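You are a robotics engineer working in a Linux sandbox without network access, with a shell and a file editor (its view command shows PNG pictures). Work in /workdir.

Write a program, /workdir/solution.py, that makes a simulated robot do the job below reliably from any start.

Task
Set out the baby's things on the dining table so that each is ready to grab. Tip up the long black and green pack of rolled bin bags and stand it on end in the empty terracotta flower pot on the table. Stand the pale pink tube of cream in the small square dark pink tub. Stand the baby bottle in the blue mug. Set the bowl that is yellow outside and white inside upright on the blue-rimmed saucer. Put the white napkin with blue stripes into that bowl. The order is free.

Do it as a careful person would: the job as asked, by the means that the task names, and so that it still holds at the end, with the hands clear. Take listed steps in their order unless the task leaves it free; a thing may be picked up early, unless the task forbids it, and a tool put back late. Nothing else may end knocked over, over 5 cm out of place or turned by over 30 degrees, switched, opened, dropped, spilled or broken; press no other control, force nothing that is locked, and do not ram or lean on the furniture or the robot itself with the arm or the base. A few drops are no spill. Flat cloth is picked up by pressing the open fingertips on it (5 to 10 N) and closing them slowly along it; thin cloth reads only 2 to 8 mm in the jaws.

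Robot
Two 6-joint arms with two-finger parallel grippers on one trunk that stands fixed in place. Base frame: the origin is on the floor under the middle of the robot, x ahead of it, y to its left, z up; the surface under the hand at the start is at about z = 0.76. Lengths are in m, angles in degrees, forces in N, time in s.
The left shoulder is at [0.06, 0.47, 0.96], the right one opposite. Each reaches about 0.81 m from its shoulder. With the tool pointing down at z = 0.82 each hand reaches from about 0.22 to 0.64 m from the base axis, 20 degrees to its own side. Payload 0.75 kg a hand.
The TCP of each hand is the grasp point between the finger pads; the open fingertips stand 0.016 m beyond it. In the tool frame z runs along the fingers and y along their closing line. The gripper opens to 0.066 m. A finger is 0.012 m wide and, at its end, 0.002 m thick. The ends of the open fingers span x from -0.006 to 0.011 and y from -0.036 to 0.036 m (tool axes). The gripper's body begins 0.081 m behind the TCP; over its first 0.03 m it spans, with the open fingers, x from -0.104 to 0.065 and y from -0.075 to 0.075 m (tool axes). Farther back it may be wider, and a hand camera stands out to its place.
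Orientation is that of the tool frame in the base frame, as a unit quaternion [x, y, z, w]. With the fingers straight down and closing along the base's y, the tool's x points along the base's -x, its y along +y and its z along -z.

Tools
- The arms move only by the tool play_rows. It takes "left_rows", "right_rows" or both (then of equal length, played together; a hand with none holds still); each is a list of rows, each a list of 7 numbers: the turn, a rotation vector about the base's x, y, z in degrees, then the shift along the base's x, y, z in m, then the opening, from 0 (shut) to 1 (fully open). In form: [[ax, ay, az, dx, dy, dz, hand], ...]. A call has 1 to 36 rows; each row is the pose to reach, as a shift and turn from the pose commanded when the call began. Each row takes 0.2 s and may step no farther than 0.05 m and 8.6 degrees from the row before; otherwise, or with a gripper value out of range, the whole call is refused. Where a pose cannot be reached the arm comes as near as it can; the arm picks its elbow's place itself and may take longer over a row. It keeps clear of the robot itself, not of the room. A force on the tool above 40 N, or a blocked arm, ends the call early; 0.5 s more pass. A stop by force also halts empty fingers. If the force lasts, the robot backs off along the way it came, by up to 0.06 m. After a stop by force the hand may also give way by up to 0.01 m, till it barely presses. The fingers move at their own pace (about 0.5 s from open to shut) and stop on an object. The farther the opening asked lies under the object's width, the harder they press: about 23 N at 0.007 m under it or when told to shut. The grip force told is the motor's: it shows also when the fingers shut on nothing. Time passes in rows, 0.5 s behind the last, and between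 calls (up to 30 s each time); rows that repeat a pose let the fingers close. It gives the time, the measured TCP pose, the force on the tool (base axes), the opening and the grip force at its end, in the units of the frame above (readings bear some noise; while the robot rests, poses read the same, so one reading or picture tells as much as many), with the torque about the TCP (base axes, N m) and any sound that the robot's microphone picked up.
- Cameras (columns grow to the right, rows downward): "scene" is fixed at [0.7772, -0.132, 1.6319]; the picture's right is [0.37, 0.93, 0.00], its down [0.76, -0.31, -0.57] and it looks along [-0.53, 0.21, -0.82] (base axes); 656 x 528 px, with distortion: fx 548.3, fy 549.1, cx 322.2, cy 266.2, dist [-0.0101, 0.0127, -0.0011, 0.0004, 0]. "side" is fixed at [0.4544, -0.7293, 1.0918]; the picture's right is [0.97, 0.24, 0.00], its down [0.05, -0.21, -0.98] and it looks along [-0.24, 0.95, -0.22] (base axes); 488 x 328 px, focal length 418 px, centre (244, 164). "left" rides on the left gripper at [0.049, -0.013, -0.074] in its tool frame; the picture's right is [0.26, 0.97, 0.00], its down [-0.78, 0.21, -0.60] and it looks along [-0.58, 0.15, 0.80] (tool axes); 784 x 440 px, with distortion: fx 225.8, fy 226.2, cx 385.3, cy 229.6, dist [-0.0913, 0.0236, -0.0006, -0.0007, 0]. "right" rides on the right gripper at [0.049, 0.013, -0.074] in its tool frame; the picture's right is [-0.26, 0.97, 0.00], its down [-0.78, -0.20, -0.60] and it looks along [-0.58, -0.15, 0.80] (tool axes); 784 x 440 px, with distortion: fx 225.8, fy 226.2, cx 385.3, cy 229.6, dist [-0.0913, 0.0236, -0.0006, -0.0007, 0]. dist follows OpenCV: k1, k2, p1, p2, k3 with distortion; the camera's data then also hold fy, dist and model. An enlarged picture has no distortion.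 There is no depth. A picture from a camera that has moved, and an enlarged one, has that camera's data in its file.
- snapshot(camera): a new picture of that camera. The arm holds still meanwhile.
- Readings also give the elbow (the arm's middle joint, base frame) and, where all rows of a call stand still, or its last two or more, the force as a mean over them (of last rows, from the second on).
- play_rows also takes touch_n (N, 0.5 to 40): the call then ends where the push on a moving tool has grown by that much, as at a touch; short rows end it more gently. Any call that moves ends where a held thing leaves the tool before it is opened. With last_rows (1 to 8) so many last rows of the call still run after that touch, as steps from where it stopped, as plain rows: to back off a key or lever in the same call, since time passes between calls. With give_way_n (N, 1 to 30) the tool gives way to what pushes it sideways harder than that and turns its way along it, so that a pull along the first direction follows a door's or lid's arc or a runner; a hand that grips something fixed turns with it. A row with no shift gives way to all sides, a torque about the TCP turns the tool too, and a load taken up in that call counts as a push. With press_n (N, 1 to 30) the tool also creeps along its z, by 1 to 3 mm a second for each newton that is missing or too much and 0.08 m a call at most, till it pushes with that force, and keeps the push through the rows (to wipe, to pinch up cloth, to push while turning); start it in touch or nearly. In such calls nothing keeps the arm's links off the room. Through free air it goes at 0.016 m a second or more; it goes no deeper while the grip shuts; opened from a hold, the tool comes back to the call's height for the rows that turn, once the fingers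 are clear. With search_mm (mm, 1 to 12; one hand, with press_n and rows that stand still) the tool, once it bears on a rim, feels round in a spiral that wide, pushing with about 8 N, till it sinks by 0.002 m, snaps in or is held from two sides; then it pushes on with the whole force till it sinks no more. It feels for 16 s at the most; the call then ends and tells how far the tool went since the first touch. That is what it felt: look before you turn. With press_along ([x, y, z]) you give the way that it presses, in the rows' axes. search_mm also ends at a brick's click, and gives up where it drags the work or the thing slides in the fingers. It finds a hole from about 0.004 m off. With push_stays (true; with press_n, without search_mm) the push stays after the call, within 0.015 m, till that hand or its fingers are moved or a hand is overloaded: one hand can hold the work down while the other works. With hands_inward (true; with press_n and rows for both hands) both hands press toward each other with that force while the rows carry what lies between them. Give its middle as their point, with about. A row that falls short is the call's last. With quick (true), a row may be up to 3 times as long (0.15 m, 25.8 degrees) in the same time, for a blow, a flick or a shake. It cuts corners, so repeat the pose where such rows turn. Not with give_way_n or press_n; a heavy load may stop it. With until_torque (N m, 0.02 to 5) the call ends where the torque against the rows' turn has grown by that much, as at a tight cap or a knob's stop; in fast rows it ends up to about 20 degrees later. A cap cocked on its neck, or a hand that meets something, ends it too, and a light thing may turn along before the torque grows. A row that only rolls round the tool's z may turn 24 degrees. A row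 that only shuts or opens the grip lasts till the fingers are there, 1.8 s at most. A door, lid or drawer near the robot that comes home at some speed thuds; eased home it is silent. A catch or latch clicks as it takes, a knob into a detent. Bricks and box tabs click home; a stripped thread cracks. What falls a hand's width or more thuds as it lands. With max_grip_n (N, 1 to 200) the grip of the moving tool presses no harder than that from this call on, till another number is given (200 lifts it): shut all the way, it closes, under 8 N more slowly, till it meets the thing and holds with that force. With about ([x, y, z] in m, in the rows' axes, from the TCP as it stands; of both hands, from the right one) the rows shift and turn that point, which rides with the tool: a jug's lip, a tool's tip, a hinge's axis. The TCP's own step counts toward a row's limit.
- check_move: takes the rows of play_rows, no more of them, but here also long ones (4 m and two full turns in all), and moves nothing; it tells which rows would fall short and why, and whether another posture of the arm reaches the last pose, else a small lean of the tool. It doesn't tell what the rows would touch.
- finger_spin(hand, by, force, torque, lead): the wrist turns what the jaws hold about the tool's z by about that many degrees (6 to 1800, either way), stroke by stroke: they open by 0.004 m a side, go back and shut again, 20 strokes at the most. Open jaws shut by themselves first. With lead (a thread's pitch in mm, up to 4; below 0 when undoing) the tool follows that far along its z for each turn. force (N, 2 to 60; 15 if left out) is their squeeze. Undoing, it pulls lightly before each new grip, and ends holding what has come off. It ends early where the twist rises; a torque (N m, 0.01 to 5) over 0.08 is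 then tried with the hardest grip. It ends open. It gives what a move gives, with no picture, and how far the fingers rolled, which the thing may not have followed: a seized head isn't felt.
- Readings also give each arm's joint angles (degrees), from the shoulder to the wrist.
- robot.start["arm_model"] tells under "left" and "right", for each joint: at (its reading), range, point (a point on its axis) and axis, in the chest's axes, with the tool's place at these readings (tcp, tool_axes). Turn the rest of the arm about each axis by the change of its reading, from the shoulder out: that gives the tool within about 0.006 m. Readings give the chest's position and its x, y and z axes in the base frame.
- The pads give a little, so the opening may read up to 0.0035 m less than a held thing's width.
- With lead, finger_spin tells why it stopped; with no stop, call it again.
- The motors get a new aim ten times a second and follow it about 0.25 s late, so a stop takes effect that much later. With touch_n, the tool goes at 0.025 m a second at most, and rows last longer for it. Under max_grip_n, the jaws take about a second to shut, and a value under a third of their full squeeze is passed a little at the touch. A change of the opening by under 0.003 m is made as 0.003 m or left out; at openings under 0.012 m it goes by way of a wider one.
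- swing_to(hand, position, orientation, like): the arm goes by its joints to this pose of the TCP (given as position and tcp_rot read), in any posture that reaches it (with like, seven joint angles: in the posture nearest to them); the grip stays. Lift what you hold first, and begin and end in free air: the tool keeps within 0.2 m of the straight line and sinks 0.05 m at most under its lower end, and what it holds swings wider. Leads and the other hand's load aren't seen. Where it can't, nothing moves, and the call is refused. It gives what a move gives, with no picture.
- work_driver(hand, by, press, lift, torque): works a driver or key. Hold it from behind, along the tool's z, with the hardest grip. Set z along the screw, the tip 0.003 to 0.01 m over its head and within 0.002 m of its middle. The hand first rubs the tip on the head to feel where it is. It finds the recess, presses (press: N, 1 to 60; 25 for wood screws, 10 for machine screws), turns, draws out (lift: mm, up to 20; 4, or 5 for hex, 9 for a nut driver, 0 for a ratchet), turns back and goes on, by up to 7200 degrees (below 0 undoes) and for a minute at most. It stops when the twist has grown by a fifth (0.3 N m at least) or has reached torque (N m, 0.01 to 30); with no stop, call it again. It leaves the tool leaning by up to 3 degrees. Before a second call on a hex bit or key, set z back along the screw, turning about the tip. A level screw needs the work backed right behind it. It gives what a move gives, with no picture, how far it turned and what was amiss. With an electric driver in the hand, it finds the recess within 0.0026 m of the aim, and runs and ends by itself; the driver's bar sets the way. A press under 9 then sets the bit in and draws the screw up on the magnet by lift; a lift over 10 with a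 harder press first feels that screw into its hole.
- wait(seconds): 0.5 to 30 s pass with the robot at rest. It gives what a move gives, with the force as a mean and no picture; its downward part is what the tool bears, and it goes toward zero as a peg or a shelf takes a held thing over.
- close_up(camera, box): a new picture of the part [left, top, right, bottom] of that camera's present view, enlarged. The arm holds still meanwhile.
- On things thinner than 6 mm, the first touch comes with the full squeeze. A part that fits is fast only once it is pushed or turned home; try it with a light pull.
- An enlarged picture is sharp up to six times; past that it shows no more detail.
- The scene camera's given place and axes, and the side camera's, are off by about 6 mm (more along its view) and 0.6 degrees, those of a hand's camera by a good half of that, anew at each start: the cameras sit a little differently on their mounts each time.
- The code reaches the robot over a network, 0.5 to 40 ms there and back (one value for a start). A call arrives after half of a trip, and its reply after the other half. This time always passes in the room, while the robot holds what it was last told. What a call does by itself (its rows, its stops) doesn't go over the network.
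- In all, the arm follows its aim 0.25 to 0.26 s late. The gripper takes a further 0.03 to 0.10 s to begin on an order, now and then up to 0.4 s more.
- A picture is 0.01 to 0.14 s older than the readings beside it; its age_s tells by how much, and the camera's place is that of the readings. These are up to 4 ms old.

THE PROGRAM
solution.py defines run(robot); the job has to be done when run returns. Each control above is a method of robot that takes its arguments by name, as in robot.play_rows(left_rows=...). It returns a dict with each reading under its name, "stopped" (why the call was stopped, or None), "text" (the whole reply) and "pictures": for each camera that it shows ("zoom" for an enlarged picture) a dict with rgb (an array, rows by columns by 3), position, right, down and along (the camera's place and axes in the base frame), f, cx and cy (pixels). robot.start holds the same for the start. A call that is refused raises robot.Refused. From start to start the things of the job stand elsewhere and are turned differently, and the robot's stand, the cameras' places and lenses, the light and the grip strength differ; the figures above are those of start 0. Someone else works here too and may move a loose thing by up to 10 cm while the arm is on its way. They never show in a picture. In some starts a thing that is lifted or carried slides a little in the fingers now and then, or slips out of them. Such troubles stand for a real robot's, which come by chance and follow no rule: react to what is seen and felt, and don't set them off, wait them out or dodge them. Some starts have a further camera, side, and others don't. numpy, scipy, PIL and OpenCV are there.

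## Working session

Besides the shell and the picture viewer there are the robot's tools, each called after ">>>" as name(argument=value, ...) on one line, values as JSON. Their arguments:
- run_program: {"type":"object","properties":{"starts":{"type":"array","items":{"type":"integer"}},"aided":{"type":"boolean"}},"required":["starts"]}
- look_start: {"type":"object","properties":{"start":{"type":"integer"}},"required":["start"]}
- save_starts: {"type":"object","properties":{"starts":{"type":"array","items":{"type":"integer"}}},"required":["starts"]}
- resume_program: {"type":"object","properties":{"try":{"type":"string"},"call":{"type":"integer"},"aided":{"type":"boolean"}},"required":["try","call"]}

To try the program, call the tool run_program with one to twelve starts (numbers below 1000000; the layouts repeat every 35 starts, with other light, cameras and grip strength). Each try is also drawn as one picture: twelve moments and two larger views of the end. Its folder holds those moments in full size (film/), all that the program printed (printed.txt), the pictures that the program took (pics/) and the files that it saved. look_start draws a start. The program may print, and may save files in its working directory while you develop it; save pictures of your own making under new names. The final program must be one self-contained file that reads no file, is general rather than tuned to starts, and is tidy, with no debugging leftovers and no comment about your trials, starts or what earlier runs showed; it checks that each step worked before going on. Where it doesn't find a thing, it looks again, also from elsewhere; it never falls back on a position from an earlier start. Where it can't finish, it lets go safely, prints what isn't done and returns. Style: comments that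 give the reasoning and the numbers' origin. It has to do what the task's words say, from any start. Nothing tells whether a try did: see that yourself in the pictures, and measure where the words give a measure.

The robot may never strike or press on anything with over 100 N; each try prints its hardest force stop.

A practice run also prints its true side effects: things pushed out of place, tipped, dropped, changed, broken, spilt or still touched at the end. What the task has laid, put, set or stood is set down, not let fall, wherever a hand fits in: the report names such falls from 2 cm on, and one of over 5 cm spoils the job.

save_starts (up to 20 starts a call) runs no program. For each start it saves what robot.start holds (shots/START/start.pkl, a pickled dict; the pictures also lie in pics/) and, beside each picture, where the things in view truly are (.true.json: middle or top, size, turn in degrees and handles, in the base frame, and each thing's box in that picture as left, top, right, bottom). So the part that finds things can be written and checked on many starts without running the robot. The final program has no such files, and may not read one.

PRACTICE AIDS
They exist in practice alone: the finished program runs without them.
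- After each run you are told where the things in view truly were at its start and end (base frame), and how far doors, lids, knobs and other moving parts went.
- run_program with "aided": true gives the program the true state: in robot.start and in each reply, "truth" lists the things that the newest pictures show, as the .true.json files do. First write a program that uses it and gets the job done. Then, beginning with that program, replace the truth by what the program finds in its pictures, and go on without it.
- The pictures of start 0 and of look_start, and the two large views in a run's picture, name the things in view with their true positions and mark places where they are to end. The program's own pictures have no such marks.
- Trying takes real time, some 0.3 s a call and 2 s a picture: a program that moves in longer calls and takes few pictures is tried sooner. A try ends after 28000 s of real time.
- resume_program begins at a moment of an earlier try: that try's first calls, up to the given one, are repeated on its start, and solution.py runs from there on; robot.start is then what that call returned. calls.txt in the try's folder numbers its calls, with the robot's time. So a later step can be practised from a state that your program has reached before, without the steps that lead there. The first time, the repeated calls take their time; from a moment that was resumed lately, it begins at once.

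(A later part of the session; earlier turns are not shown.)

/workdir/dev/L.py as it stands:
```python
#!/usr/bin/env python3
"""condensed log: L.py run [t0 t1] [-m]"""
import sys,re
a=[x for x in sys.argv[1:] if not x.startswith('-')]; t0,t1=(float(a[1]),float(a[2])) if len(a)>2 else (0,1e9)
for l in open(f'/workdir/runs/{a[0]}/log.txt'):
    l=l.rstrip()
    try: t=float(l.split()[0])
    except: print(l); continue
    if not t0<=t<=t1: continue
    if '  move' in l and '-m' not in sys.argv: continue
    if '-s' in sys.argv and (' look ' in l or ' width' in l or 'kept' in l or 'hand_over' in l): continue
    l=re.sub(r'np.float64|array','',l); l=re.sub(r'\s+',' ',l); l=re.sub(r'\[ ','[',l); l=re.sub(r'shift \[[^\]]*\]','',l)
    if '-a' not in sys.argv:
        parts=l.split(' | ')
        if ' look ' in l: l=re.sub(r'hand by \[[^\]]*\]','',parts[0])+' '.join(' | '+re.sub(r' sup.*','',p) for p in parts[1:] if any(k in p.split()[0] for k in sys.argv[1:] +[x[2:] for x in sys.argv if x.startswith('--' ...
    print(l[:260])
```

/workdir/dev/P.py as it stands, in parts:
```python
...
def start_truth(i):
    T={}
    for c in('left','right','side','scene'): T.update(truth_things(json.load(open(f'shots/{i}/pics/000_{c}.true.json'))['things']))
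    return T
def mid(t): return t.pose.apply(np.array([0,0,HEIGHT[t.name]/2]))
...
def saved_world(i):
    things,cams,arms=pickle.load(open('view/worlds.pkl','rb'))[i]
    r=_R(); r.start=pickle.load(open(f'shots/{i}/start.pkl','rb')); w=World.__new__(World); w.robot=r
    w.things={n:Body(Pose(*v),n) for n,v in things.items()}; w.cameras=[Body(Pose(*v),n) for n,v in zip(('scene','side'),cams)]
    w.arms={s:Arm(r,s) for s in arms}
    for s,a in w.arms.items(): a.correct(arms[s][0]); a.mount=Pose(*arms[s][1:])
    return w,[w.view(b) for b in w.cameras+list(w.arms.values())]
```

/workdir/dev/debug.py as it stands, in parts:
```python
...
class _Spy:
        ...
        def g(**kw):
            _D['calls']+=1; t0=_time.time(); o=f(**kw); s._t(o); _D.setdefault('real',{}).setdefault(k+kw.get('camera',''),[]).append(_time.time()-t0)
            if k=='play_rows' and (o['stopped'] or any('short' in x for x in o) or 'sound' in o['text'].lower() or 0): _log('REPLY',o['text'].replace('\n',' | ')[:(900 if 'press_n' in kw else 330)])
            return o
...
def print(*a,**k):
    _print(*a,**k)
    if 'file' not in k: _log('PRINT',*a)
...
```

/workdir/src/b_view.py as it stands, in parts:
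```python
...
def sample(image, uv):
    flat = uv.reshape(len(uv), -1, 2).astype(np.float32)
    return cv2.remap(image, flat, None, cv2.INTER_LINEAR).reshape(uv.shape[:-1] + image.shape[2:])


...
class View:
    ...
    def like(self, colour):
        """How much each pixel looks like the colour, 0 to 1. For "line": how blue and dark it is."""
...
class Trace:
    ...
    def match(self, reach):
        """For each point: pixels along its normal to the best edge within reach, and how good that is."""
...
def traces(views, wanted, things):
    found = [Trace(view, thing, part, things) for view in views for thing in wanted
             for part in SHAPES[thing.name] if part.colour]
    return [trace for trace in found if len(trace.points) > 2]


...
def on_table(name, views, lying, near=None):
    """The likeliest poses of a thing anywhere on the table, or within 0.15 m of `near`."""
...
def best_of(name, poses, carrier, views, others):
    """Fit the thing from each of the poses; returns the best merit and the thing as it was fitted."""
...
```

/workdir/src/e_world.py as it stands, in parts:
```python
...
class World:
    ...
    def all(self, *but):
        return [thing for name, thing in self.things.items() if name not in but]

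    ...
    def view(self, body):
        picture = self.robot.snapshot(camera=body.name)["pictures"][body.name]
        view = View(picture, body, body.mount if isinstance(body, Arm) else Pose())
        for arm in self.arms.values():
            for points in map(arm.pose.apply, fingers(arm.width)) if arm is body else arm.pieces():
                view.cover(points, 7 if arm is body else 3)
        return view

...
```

View /tmp/a.png

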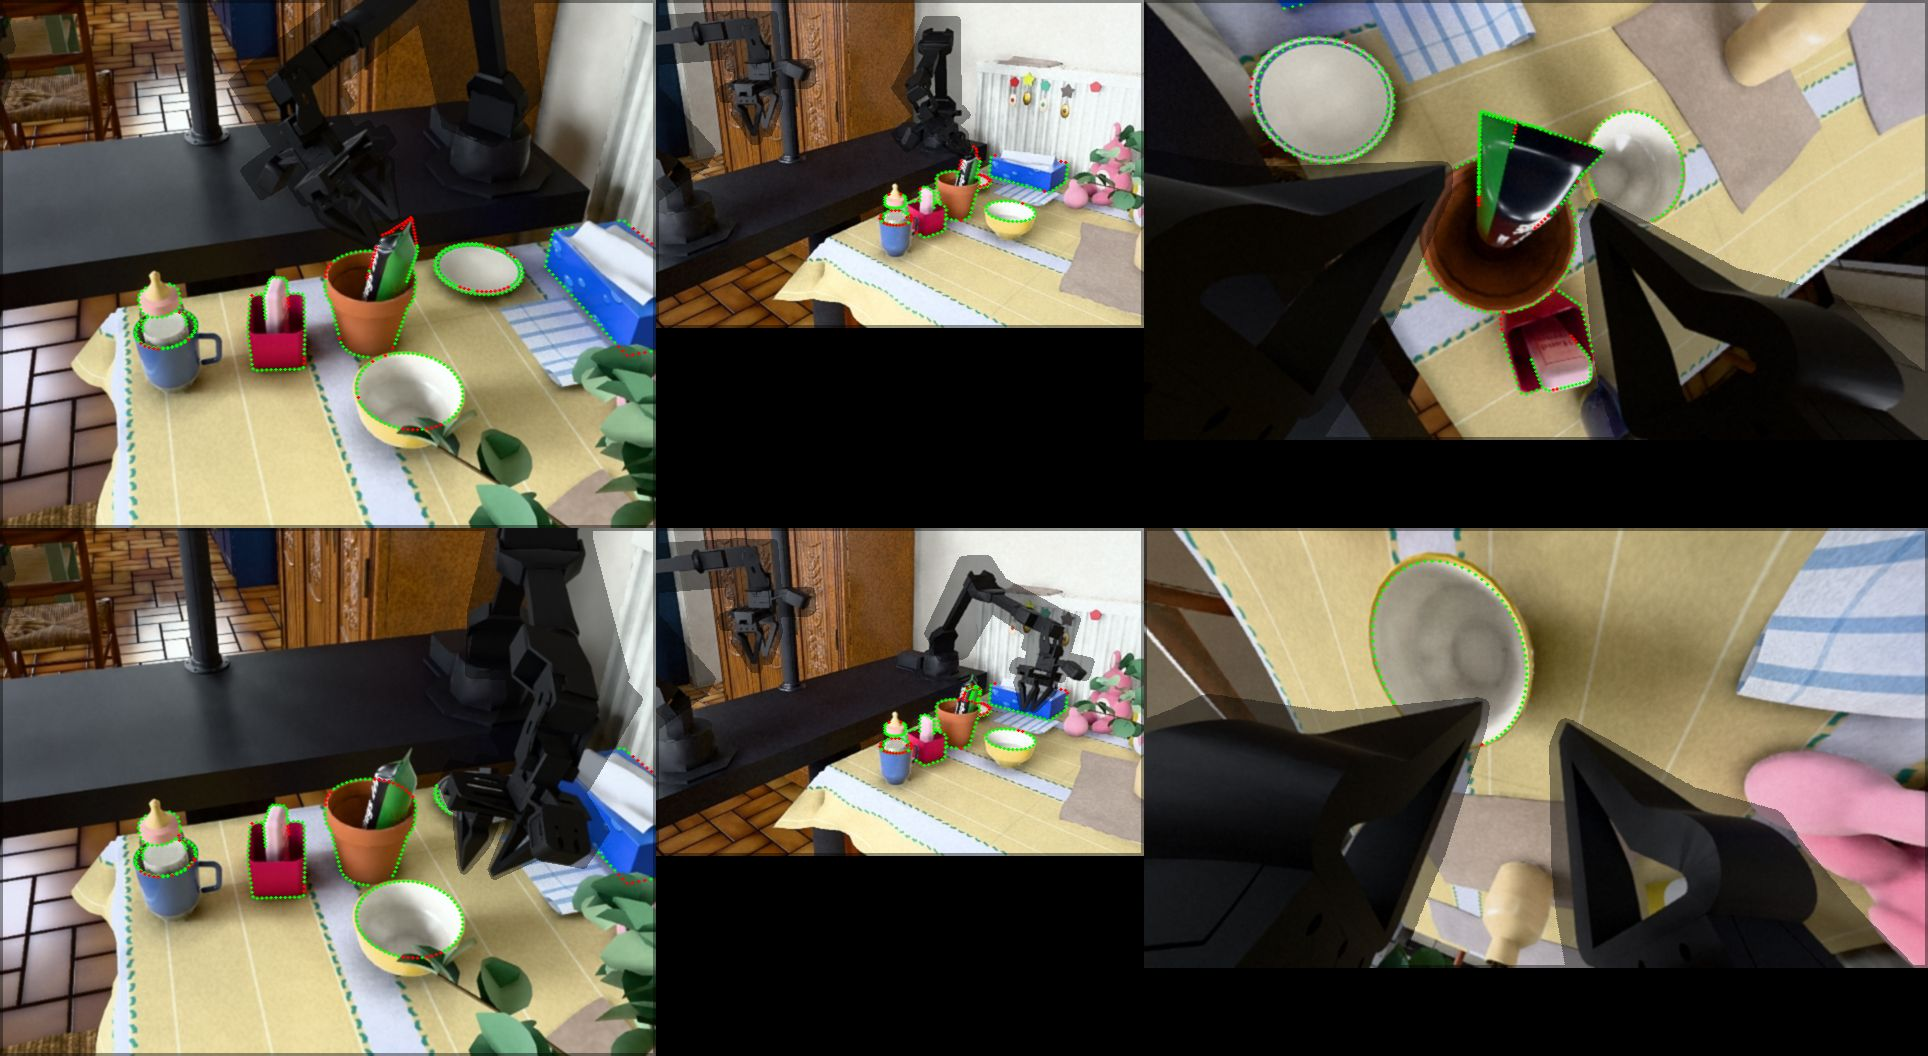

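```bash
cd /workdir && dev/L.py 015_start78 91 200 --pack -u -m | sed 's/ | tissue box err[^|]*z 0.794//; s/sup tube [0-9./]* sup bottle [0-9./]*//' | cut -c1-200
```

```text
 91.2 #83 move right to [405.1 -130.5 955.5] tilt 0 len 60 top 955 err [-0.9 0.7 -0.2] [1.7 -0.4 -8.3] w 66.0
 91.2 #86 look 15 right  [0.4 0.7 0.1]  
 91.2 #86 PLAN pack left cost 13.4 (([-8.6, 1.6, -99.6]), ([0., 0., 143.]), ([-70.4, -6.2, -70.7]), (0.066))
 98.7 #88 move right to [170. -320. 1060.] tilt 0 len 342 top 1060 err [0.2 -0.7 0.1] [-1.1 0.4 1.8] w 66.0
102.6 #89 move left to [254.8 209.9 875.2] tilt 5 len 234 top 1066 err [0.1 0.8 -0.1] [-2.2 1.7 -0.5] w 65.6
102.6 #92 look 16 left  [-3.4 4.8 -1.9]   | pack err [-10.3 19.4 -0.9] tilt 90/2 z 0.786 
104.7 #93 move left to [256.5 208.6 845.1] tilt 7 len 30 top 873 err [-0.1 -0. -0.3] [-0.4 -0.1 -1.4] w 65.6
104.7 #96 seek pack 0.31 1.9s ->0.57 by [-1.2 -49.3 0.9] tilt 90
104.7 #96 look 17 left  [-0.9 0.5 0.5]  
104.7 #96 PLAN pack left cost 4.7 (([-0. , -0.4, -100. ]), ([0., 0., 143.]), ([-70.7, 0. , -70.7]), (0.066))
110.4 #97 move left to [268.7 160.3 876.2] tilt 0 len 83 top 876 err [0. 0.1 0.3] [1. -0.2 -0.8] w 65.6
110.4 #100 seek pack 0.55 1.9s kept
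110.4 #100 look 18 left  [0.8 0.5 -0.8]  
114.4 #101 move left to [268.9 160.8 846.1] tilt 1 len 28 top 875 err [0.3 0.4 0.2] [-3. 2.2 -0.1] w 65.6
114.4 #104 look 19 left  [0.4 0. 0.4]  
116.5 #105 move left to [268.3 160.8 816.1] tilt 2 len 30 top 846 err [-0. -0.2 -0.2] [0.5 -0.2 0.1] w 65.6
116.5 #108 look 20 left  [-0.8 0.5 0.2]  
118.6 #109 move left to [269.3 160.7 786.1] tilt 3 len 30 top 816 err [-0. 0. -0.] [-0.6 1. 0.3] w 65.6
121.3 #110 width 0 -> 47.6 force 7.0 hand moved [-0.2 0.3 -1.7]
124.8 #111 move left to [269.3 160.7 892.9] tilt 20 len 107 top 893 err [-0.2 -0.2 0.1] [1.5 -3.4 0. ] w 46.9
125.9 #112 move left to [269.3 160.7 892.9] tilt 20 len 4 top 893 err [0.6 0.3 -0.3] [0.7 1.2 -2.3] w 46.9
127.0 #113 width 0 -> 46.6 force 31.0 hand moved [0.4 0. -0.2]
127.0 #116 look 21 left  [0.8 -0.5 -1.4]   | pack* err [1.1 1.4 -3.4] tilt 25/62 z 0.846  sup pack 0.62/62
134.7 #118 move left to [509.9 247.5 1034.1] tilt 35 len 443 top 1062 err [0.5 1. -0.5] [1.2 2.2 -6.7] w 46.6
134.7 #121 look 22 left  [-0.5 -3.1 2.1]  | pack* err [-3.7 1. 0.2] tilt 13/78 z 0.979  sup pack 0.68/84
137.0 #122 move left to [511.5 247.3 1025.2] tilt 40 len 4 top 1029 err [0.1 0.5 0.3] [-0.5 -2.1 -5.9] w 46.6
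138.2 #123 move left to [511.5 247.3 1025.2] tilt 40 len 6 top 1025 err [-0.2 0.2 -0.4] [0. -0.1 0.4] w 46.6
138.2 #126 look 23 left  [0.7 -1.2 -1.8]  | pack* err [-2.1 0.8 -2.4] tilt 8/81 z 0.974  sup pack 0.68/96
140.6 #127 move left to [511.5 247.2 998.8] tilt 39 len 25 top 1024 err [0.3 -0.2 0.1] [-0.7 0.5 0.9] w 46.6
140.6 #130 look 24 left  [-0.6 0.1 -0.3]   | pack* err [-5.2 -1.6 -0.4] tilt 12/81 z 0.950  sup pack 0.70/82
143.2 #131 move left to [512.5 246.2 1024.7] tilt 43 len 25 top 1025 err [-0.5 0.3 0. ] [0.2 0.2 -1.6] w 46.6
144.3 #132 move left to [512.5 246.2 1024.7] tilt 43 len 2 top 1025 err [-0. -0.2 -0.1] [0.4 -0.5 2.8] w 46.6
144.3 #135 look 25 left  [-0.2 -0.3 -0.4]  | pack* err [-3. 0.2 -2.5] tilt 6/84 z 0.977  sup pack 0.69/92
146.2 #136 move left to [512.5 246.3 1025.8] tilt 40 len 2 top 1027 err [0.2 0.2 0.1] [0.7 0.3 -2.5] w 46.4
147.4 #137 move left to [512.5 246.3 1025.8] tilt 40 len 3 top 1026 err [-0.1 -0.2 -0.2] [-0.1 -0.3 0.2] w 46.4
147.4 #140 look 26 left  [0.1 -0.2 0.2]  | pack* err [-3.3 0. -1.6] tilt 9/81 z 0.976  sup pack 0.68/91
149.8 #141 move left to [512.5 246. 998.6] tilt 40 len 28 top 1026 err [-0.3 -0.1 0.1] [-1.9 1.2 1.2] w 46.4
150.9 #142 move left to [512.5 246. 998.6] tilt 40 len 3 top 1000 err [-0.5 -0.7 0.1] [0.8 -0.5 9.8] w 46.4
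150.9 #145 look 27 left  [-0.1 0.1 -0.1]  | pack* err [-5.5 -0.9 0. ] tilt 12/82 z 0.958  sup pack 0.79/88
153.1 #146 move left to [512.9 246.6 1024.8] tilt 43 len 17 top 1025 err [-0.3 -0.1 -0. ] [-0.7 0.8 -1.4] w 46.4
154.2 #147 move left to [512.9 246.6 1024.8] tilt 43 len 2 top 1025 err [0.3 0.3 -0.2] [0.4 -0.6 0.6] w 46.4
154.2 #150 look 28 left  [0.2 -0.1 -0. ]  | pack* err [-2.5 0.3 -2.1] tilt 6/84 z 0.975  sup pack 0.71/91
156.1 #151 move left to [512.5 246.2 1025.6] tilt 40 len 1 top 1026 err [0.6 0.4 0.2] [1.2 -0.6 -8.4] w 46.4
157.4 #152 move left to [512.5 246.2 1025.6] tilt 40 len 9 top 1026 err [0.4 0.3 0. ] [-0.6 0.6 0.4] w 46.4
157.4 #155 look 29 left  [-0.1 -0.1 0.1]  | pack* err [-2.8 0.3 -1.3] tilt 9/81 z 0.976  sup pack 0.68/91
159.8 #156 move left to [512.6 245.9 998.4] tilt 40 len 28 top 1026 err [-0.6 -0.1 0.2] [-2. 0. 0.1] w 46.4
160.9 #157 move left to [512.6 245.9 998.4] tilt 40 len 2 top 999 err [-0.4 -0.3 -0.3] [-0.2 -0.6 4.7] w 46.4
160.9 #157 PRINT Trying again: the pack would not line up with the pot
162.7 #158 move left to [512.4 245.3 1033.2] tilt 40 len 30 top 1033 err [0.3 0.1 0.2] [3. -0.1 -2.6] w 46.4
163.8 #159 width 0 -> 46.4 force 31.8 hand moved [0.3 -0.2 0.7]
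163.8 #162 look 30 left  [-0.1 -0.2 -0. ]  | pack* err [-2.9 0.5 -1.5] tilt 9/82 z 0.981  sup pack 0.69/97
167.1 #163 move left to [512.5 245.9 1033.5] tilt 40 len 61 top 1061 err [0.3 0.7 -0.5] [-0.4 -0.3 -4.9] w 46.4
167.1 #166 look 31 left  [0.1 0.1 0.4]  | pack* err [-2.1 0.1 -1.3] tilt 9/81 z 0.978  sup pack 0.70/97
169.7 #167 move left to [512.3 245.9 999. ] tilt 40 len 30 top 1029 err [-0.4 -0.5 0.3] [-1.5 2.1 6.3] w 46.4
170.8 #168 move left to [512.3 245.9 999. ] tilt 40 len 7 top 1005 err [-0.4 -0.5 0.1] [0.9 -0.5 3.6] w 46.4
170.8 #171 look 32 left  [0. 0.3 -0.2]  | pack* err [-5.1 -1.1 -0.7] tilt 12/81 z 0.953  sup pack 0.78/87
173.0 #172 move left to [512.6 246.2 1024.9] tilt 43 len 23 top 1025 err [-0.2 -0.1 -0.2] [0.1 -0.9 -0.2] w 46.4
173.0 #175 look 33 left  [-0.1 -0. -0. ]  | pack* err [-3. 0.1 -1.8] tilt 6/84 z 0.974  sup pack 0.70/92
174.9 #176 move left to [512.6 246.1 1025.7] tilt 40 len 1 top 1026 err [0.7 0.1 -0. ] [0.6 -0.9 -5.2] w 46.4
176.0 #177 move left to [512.6 246.1 1025.7] tilt 40 len 5 top 1026 err [0.1 0.2 -0.2] [1.6 -0.6 -2.4] w 46.4
176.0 #180 look 34 left  [0. -0. -0.2]  | pack* err [-2.4 0. -1.6] tilt 9/81 z 0.973  sup pack 0.70/97
178.4 #181 move left to [512.5 246. 998.6] tilt 40 len 25 top 1023 err [-0. 0.2 0.2] [-3.6 1.5 -2.3] w 46.4
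179.5 #182 move left to [512.5 246. 998.6] tilt 40 len 4 top 999 err [0. -0.2 -0. ] [0.1 1. 6.4] w 46.4
179.5 #185 look 35 left  [-0.3 0. -0.2]  | pack* err [-4.9 -1. -0.4] tilt 12/82 z 0.955  sup pack 0.76/88
181.8 #186 move left to [512.6 246.5 1024.7] tilt 43 len 20 top 1025 err [-0.3 -0.5 0. ] [-0.1 -0.5 3.9] w 46.4
183.0 #187 move left to [512.6 246.5 1024.7] tilt 43 len 4 top 1029 err [-0.1 -0.1 0. ] [-0.4 -0.6 0.5] w 46.4
183.0 #190 look 36 left  [0.1 0.4 0.1]  | pack* err [-3.3 -0. -1.6] tilt 7/84 z 0.975  sup pack 0.74/90
184.8 #191 move left to [512.6 246.2 1025.2] tilt 41 len 0 top 1025 err [0.5 0.7 -0. ] [1.3 0.7 -6.7] w 46.4
185.9 #192 move left to [512.6 246.2 1025.2] tilt 41 len 7 top 1025 err [0.3 0.7 -0.1] [0.5 -0.1 -5.1] w 46.4
185.9 #195 look 37 left  [-0.1 -0.4 0.2]  | pack* err [-3.2 -0.6 -1. ] tilt 9/82 z 0.970  sup pack 0.72/97
188.1 #196 move left to [512.5 246.1 998.4] tilt 41 len 22 top 1020 err [-0.1 -0.1 0. ] [-1.7 0.3 -0.7] w 46.4
189.2 #197 move left to [512.5 246.1 998.4] tilt 41 len 2 top 998 err [-0.4 -0.4 -0.2] [1. -0.2 4.5] w 46.4
189.2 #200 look 38 left  [-0.1 0.1 -0.2]  | pack* err [-5.4 -1.2 -0.5] tilt 11/82 z 0.953  sup pack 0.75/87
193.1 #201 move left to [512.7 246.7 915.8] tilt 43 len 87 top 1003 err [-0.7 -0.6 -0.1] [-4. 0.3 6.9] w 46.4
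194.8 #202 move left to [512.7 246.7 908.8] tilt 43 len 15 top 923 err [-0.3 -0.5 -0.2] [0.7 -0.8 2.3] w 46.4
196.3 #203 width 66 -> 66.0 force 0.1 hand moved [2.3 0.4 1.2]
198.4 #204 move left to [484.2 219.6 955.7] tilt 44 len 60 top 956 err [1.2 0.5 0. ] [0.8 1.6 -5.7] w 66.0
198.4 #207 look 39 left  [0.2 1.1 -0.2]   | pack* err [2.2 3.4 -1.1] tilt 9/80 z 0.861  sup pack 0.77/104
198.4 #207 PLAN bowl left cost 3.5 (([23.5, -13.6, -96.2]), ([-52.8, 30.5, 56. ]), ([23.9, -13.8, -96.1]), (0.036))
```

```bash
cd /workdir && cat > dev/m1.py <<'E'
import sys; sys.path.insert(0,'dev')
from P import *
def parts(views,thing,things):
    out={}
    for t in traces(views,[thing],things):
        off,fits=t.match(3); hit=np.minimum(1.5*fits,1)*(abs(off)<1.3+.8*t.scale)
        im=t.view.like(t.colour); ins=sample(im,t.uv-2*t.normal); outs=sample(im,t.uv+2*t.normal)
        blind=np.minimum(ins,outs)*(1-hit)*(t.colour!='line')
        out.setdefault(t.colour,np.zeros(4)); out[t.colour]+=t.weight*np.array([hit.sum(),len(hit),blind.sum(),ins.sum()])
    return out
name=sys.argv[1]
for i in map(int,sys.argv[2:]):
    w,V=saved_world(i); T=start_truth(i)[name]
    for label,views in (('all',V),('fix',V[:len(w.cameras)])):
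        others=w.all(name); res=[]
        cands=[w.things[name].pose] if name in w.things else []
        for near in (None,np.array([.22,.35,.78]),np.array([.22,-.1,.78]),np.array([.62,.3,.78])):
            cands+=on_table(name,views,name=='pack',near)[:3]
        for p in cands:
            m,b=best_of(name,[p],None,views,others)
            if b is None: continue
            P_=parts(views,b,others+[b]); a=sum(P_.values()); g=P_.get('green',np.zeros(4))
            res.append((np.linalg.norm(mid(b)-mid(T))<.025,m,a[0]/(a[1]-.6*a[2]+10),g[3]/(g[1]+3),a[3]/max(a[1],1)))
        tr=max([r for r in res if r[0]],key=lambda r:r[1],default=None); fa=max([r for r in res if not r[0]],key=lambda r:r[1],default=None)
        print(i,label,'true',tr and np.array(tr[1:]),'false',fa and np.array(fa[1:]),flush=True)
E
(timeout 560 python3 dev/m1.py pack 0 1 2 3 4 5 6 7 8 9 > /tmp/m1a.txt &  timeout 560 python3 dev/m1.py pack 14 19 23 27 30 31 36 37 38 39 > /tmp/m1b.txt; wait); cat /tmp/m1a.txt /tmp/m1b.txt
```

```text
0 all true [0.68 0.7  0.83 0.8 ] false [0.47 0.5  0.63 0.59]
0 fix true [0.58 0.59 0.67 0.67] false [0.37 0.39 0.56 0.56]
1 all true [0.53 0.57 0.79 0.77] false [0.35 0.38 0.45 0.53]
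1 fix true [0.48 0.53 0.62 0.77] false [0.39 0.42 0.47 0.62]
2 all true [0.62 0.66 0.86 0.78] false [0.39 0.44 0.66 0.6 ]
2 fix true [0.46 0.5  0.8  0.71] false [0.2  0.26 0.64 0.65]
3 all true [0.71 0.72 0.88 0.79] false [0.49 0.51 0.69 0.64]
3 fix true [0.55 0.57 0.78 0.76] false [0.32 0.34 0.58 0.55]
4 all true [0.58 0.61 0.59 0.7 ] false [0.27 0.27 0.28 0.3 ]
4 fix true [0.43 0.44 0.25 0.52] false [0.22 0.22 0.2  0.29]
5 all true [0.65 0.69 0.85 0.8 ] false [0.47 0.52 0.67 0.64]
5 fix true [0.54 0.59 0.74 0.76] false [0.31 0.35 0.21 0.57]
6 all true [0.72 0.74 0.74 0.7 ] false [0.51 0.53 0.66 0.6 ]
6 fix true [0.55 0.57 0.6  0.61] false [0.42 0.44 0.47 0.54]
7 all true [0.7  0.73 0.79 0.81] false [0.47 0.5  0.6  0.63]
7 fix true [0.61 0.64 0.75 0.82] false [0.44 0.47 0.57 0.61]
8 all true [0.37 0.38 0.21 0.37] false [0.13 0.14 0.18 0.34]
8 fix true [0.47 0.48 0.45 0.52] false [0.18 0.19 0.21 0.36]
9 all true [0.68 0.69 0.86 0.78] false [0.42 0.44 0.54 0.54]
9 fix true [0.57 0.58 0.79 0.73] false [0.4  0.42 0.53 0.5 ]
14 all true [0.58 0.64 0.85 0.82] false [0.39 0.42 0.6  0.59]
14 fix true [0.55 0.6  0.72 0.78] false [0.43 0.47 0.67 0.68]
19 all true [0.3  0.34 0.26 0.57] false [0.22 0.22 0.17 0.27]
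19 fix true [0.34 0.38 0.32 0.59] false [0.28 0.28 0.21 0.34]
23 all true [0.41 0.42 0.56 0.46] false [0.32 0.33 0.47 0.38]
23 fix true [0.23 0.23 0.09 0.27] false [0.28 0.32 0.47 0.59]
27 all true [0.65 0.69 0.85 0.84] false [0.38 0.43 0.69 0.69]
27 fix true [0.6  0.63 0.85 0.83] false [0.34 0.39 0.69 0.67]
30 all true [0.61 0.64 0.8  0.68] false [0.53 0.56 0.73 0.63]
30 fix true [0.54 0.57 0.61 0.68] false [0.41 0.43 0.48 0.64]
31 all true [0.65 0.66 0.7  0.71] false [0.38 0.39 0.42 0.44]
31 fix true [0.53 0.54 0.62 0.62] false [0.29 0.3  0.4  0.39]
36 all true [0.43 0.46 0.49 0.74] false [0.43 0.45 0.49 0.65]
36 fix true [0.43 0.46 0.49 0.74] false [0.43 0.45 0.49 0.65]
37 all true [0.69 0.71 0.82 0.8 ] false [0.49 0.51 0.68 0.68]
37 fix true [0.52 0.54 0.73 0.69] false [0.33 0.35 0.48 0.49]
38 all true [0.73 0.75 0.86 0.82] false [0.51 0.55 0.68 0.68]
38 fix true [0.55 0.57 0.77 0.75] false [0.38 0.42 0.65 0.64]
39 all true None false [0.22 0.23 0.17 0.32]
39 fix true None false [0.2  0.24 0.12 0.51]
```

```bash
cd /workdir && ls && wc -l src/*.py && cat src/a_shapes.py
```

```text
build.sh
dev
pics
runs
shots
solution.py
src
src_v0
src_v1
start0
view
  170 src/a_shapes.py
  364 src/b_view.py
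  141 src/c_arm.py
  251 src/d_plan.py
  196 src/e_world.py
  368 src/f_job.py
 1490 total
import copy

import cv2
import numpy as np
from scipy.spatial import ConvexHull
from scipy.spatial.transform import Rotation

TABLE = 0.76                    # height of the table top (task sheet)
UP = np.array([0.0, 0.0, 1.0])


# ---------------------------------------------------------------- geometry

def rotation(vector):
    return Rotation.from_rotvec(vector.reshape(-1, 3)).as_matrix().reshape(vector.shape + (3,))


def turn(axis, degrees):
    return rotation(np.radians(degrees)[..., None] * np.eye(3)["xyz".index(axis)])


def unit(v):
    return v / max(np.linalg.norm(v), 1e-9)


def grid(*ranges):
    return [values.ravel() for values in np.meshgrid(*ranges)]


class Pose:
    """A rigid frame, or an array of them; a * b is the frame b, given in a, seen from outside."""

    def __init__(self, p=(0, 0, 0), R=np.eye(3)):
        p, R = np.array(p, float), np.array(R, float)
        self.p, self.R = p + 0 * R[..., 0], R + 0 * p[..., None]        # one for each of the other

    def __getitem__(self, index):
        return Pose(self.p[index], self.R[index])

    def __mul__(self, other):
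        return Pose((self.R @ other.p[..., None])[..., 0] + self.p, self.R @ other.R)

    def inv(self):
        return Pose(R=self.R.swapaxes(-1, -2)) * Pose(-self.p)

    def apply(self, points):
        return points @ self.R.swapaxes(-1, -2) + (self.p if self.p.ndim == 1 else self.p[..., None, :])

    def local(self, points):
        return (points - self.p) @ self.R

    def shifted(self, by):
        return Pose(self.p + by, self.R)

    def backed(self, by):
        """Moved back along its own z."""
        return self.shifted(-np.asarray(by)[..., None] * self.R[..., 2])

    def step_to(self, other):
        """Turn (rotation vector, rad) and shift that lead to the other pose, in base axes."""
        return np.concatenate([Rotation.from_matrix(other.R @ self.R.swapaxes(-1, -2)).as_rotvec(), other.p - self.p], -1)

    def stepped(self, step):
        return Pose(self.p + step[..., 3:], rotation(step[..., :3]) @ self.R)


def stack(poses):
    return Pose([pose.p for pose in poses], [pose.R for pose in poses])


# ------------------------------------------------------------------ shapes

def rings(*profile, half=(0, 0), n=40):
    """Points of a round body from (radius, height) pairs in mm; half pulls it out to a rounded box."""
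    a = (np.arange(n) + 0.5) * 2 * np.pi / n
    c, s = np.cos(a), np.sin(a)
    return np.vstack([np.c_[r * c + half[0] * np.sign(c), r * s + half[1] * np.sign(s), np.full(n, z)]
                      for r, z in profile]) / 1000


def box(x, y, z):
    """Corners of a box from three ranges in mm."""
    return np.array([[a, b, c] for a in x for b in y for c in z]) / 1000


def skin(points, spacing):
    """Points all over the surface of a convex set, about `spacing` apart."""
    shares = np.random.default_rng(0).dirichlet([0.3] * 3, 200)
    dense = (shares @ points[ConvexHull(points).simplices]).reshape(-1, 3)
    return np.vstack([points, dense[np.unique(np.round(dense / spacing), axis=0, return_index=True)[1]]])


class Part:
    """A convex piece of a thing. Its outline in a picture is an edge with `colour` inside,
    or, for colour "line", a thin blue line."""

    def __init__(self, points, colour=None):
        self.points, self.colour = points, colour
        self.middle = points.mean(0)
        self.radius = np.linalg.norm(points - self.middle, axis=1).max()
        solid = np.ptp(points[:, 2]) > 0
        self.planes = np.unique(ConvexHull(points).equations.round(5), axis=0) if solid else None

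    def distance(self, points):
        """Distance from the piece, a little too small near its corners; below 0 inside."""
        return (points @ self.planes[:, :3].T + self.planes[:, 3]).max(-1)

    def blocks(self, points, eye, grown):
        """Which of the sight lines from the points to the eye pass through the piece."""
        a = points @ self.planes[:, :3].T + self.planes[:, 3] - grown
        b = eye @ self.planes[:, :3].T + self.planes[:, 3] - grown
        t = a / np.where(a == b, 1e-12, a - b)
        enter, leave = np.where(a > 0, t, 0).max(1), np.where(b > 0, t, 1).min(1)
        return (enter < leave) & ~((a > 0) & (b > 0)).any(1)


# The pack's body: a roll that is pinched flat toward the two sealed ends.
ROLL = np.vstack([rings((24.5, 29), (24.5, 161)) * [1.03, 1, 1], rings((24.5, 14), (24.5, 176)) * [0.1, 1, 1]])

# Sizes in mm, measured in enlarged pictures. The origin is the middle of the foot, z the axis.
SHAPES = {
    "tub": [Part(rings((5, 0), (7.5, 65), half=(29.5, 34.5), n=16), "crimson")],
    "pot": [Part(rings((59.5, 85), (59.5, 108)), "clay"), Part(rings((39.3, 0), (56, 85)), "clay")],
    "mug": [Part(rings((36, 90)), "china"), Part(rings((37.6, 90)), "line"),
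            Part(rings((23.5, 0), (35.5, 26), (38.3, 90)))],
    "bowl": [Part(rings((61.3, 65.5)), "white"), Part(rings((30, 0), (47, 22), (58, 40), (65, 65)))],
    "saucer": [Part(rings((35, 0), (68, 16), (68, 18)), "white"), Part(rings((63, 18)), "line")],
    "tube": [Part(rings((1, 0), (4, 2), (6.6, 7), (6.6, 103), (4, 108), (1, 110), half=(15.5, 5.5), n=16), "pink")],
    "bottle": [Part(rings((23, 0), (26.5, 5), (26.5, 86)), "white"),
               Part(rings((24, 116), (24, 130), (22, 132)), "salmon"),
               Part(rings((15.5, 132), (5, 164), n=12))],
    "pack": [Part(ROLL, "wrapper"), Part(box((-1, 1), (-25, 25), (0, 190)), "wrapper"),
             Part(np.vstack([ROLL[ROLL[:, 1] > 0.010], box((0,), (11, 25), (0, 190))]), "green")],
    "tissue box": [Part(box((-110, 110), (-62, 62), (0, 68)), "blue"), Part(box((-95, 95), (-35, 35), (68, 85)))],
}
HEIGHT = {name: max(part.points[:, 2].max() for part in parts) for name, parts in SHAPES.items()}
SYMMETRY = {"tub": 180, "tube": 180, "tissue box": 180, "pack": 360}     # turn that looks the same; the others are round
LYING = {"pack": (turn("y", -90), 0.026), "tube": (turn("x", 90), 0.0125), "bottle": (turn("y", -90), 0.027)}


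def resting(name, lying, x, y, yaw):
    """Pose of a thing that stands or lies on the table with its middle over x, y."""
    if not lying:
        return Pose((x, y, TABLE), turn("z", yaw))
    R, height = LYING[name]
    return Pose((x, y, TABLE + height), turn("z", yaw) @ R) * Pose((0, 0, -HEIGHT[name] / 2))


# Cuts through a finger in mm: z, range of x, range of y from the gripping face.
FINGER = [(16, (-4, 7), (0, 2)), (-32, (-21, 20), (2, 24)), (-46, (-26, 29), (4, 27)), (-78, (-21, 21), (5, 28))]
FINGER_END = [(16, (-1.3, 8.5), (0.1, 2.7)), (-20, (-15.5, 15.3), (4.3, 20)), (-46, (-27, 29), (2, 28))]


def fingers(width, cuts=FINGER):
    """Both fingers in the tool frame, as convex pieces from the tip back. They taper both ways."""
    cuts = [box(x, y, (z,)) for z, x, y in cuts]
    return [(np.vstack(pair) + [0, width / 2, 0]) * [1, side, 1] for pair in zip(cuts, cuts[1:]) for side in (-1, 1)]


WIDEST = 0.066      # full opening of the gripper
SHAPES["fingers"] = [Part(points, "black" if i < 2 else None) for i, points in enumerate(fingers(WIDEST, FINGER_END))]

# The rest of the hand in the tool frame: rail, motor, the two camera housings, wrist.
HAND_BODY = [box((-22, 22), (-76, 76), (-101, -75)), box((-38, 30), (-22, 22), (-137, -88)),
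             box((-113, -38), (-22, 22), (-141, -100)), box((20, 64), (-27, 27), (-92, -71)),
             box((-38, 38), (-38, 38), (-235, -135))]

FOREARM = box((-38, 38), (-38, 38), (0, 290))
UPPER_ARM = box((-35, 85), (-50, 50), (0, 330))
PLATE_EDGE = (0.181, 0.835)     # x and z of the front edge of the black plate that the arms stand on
```

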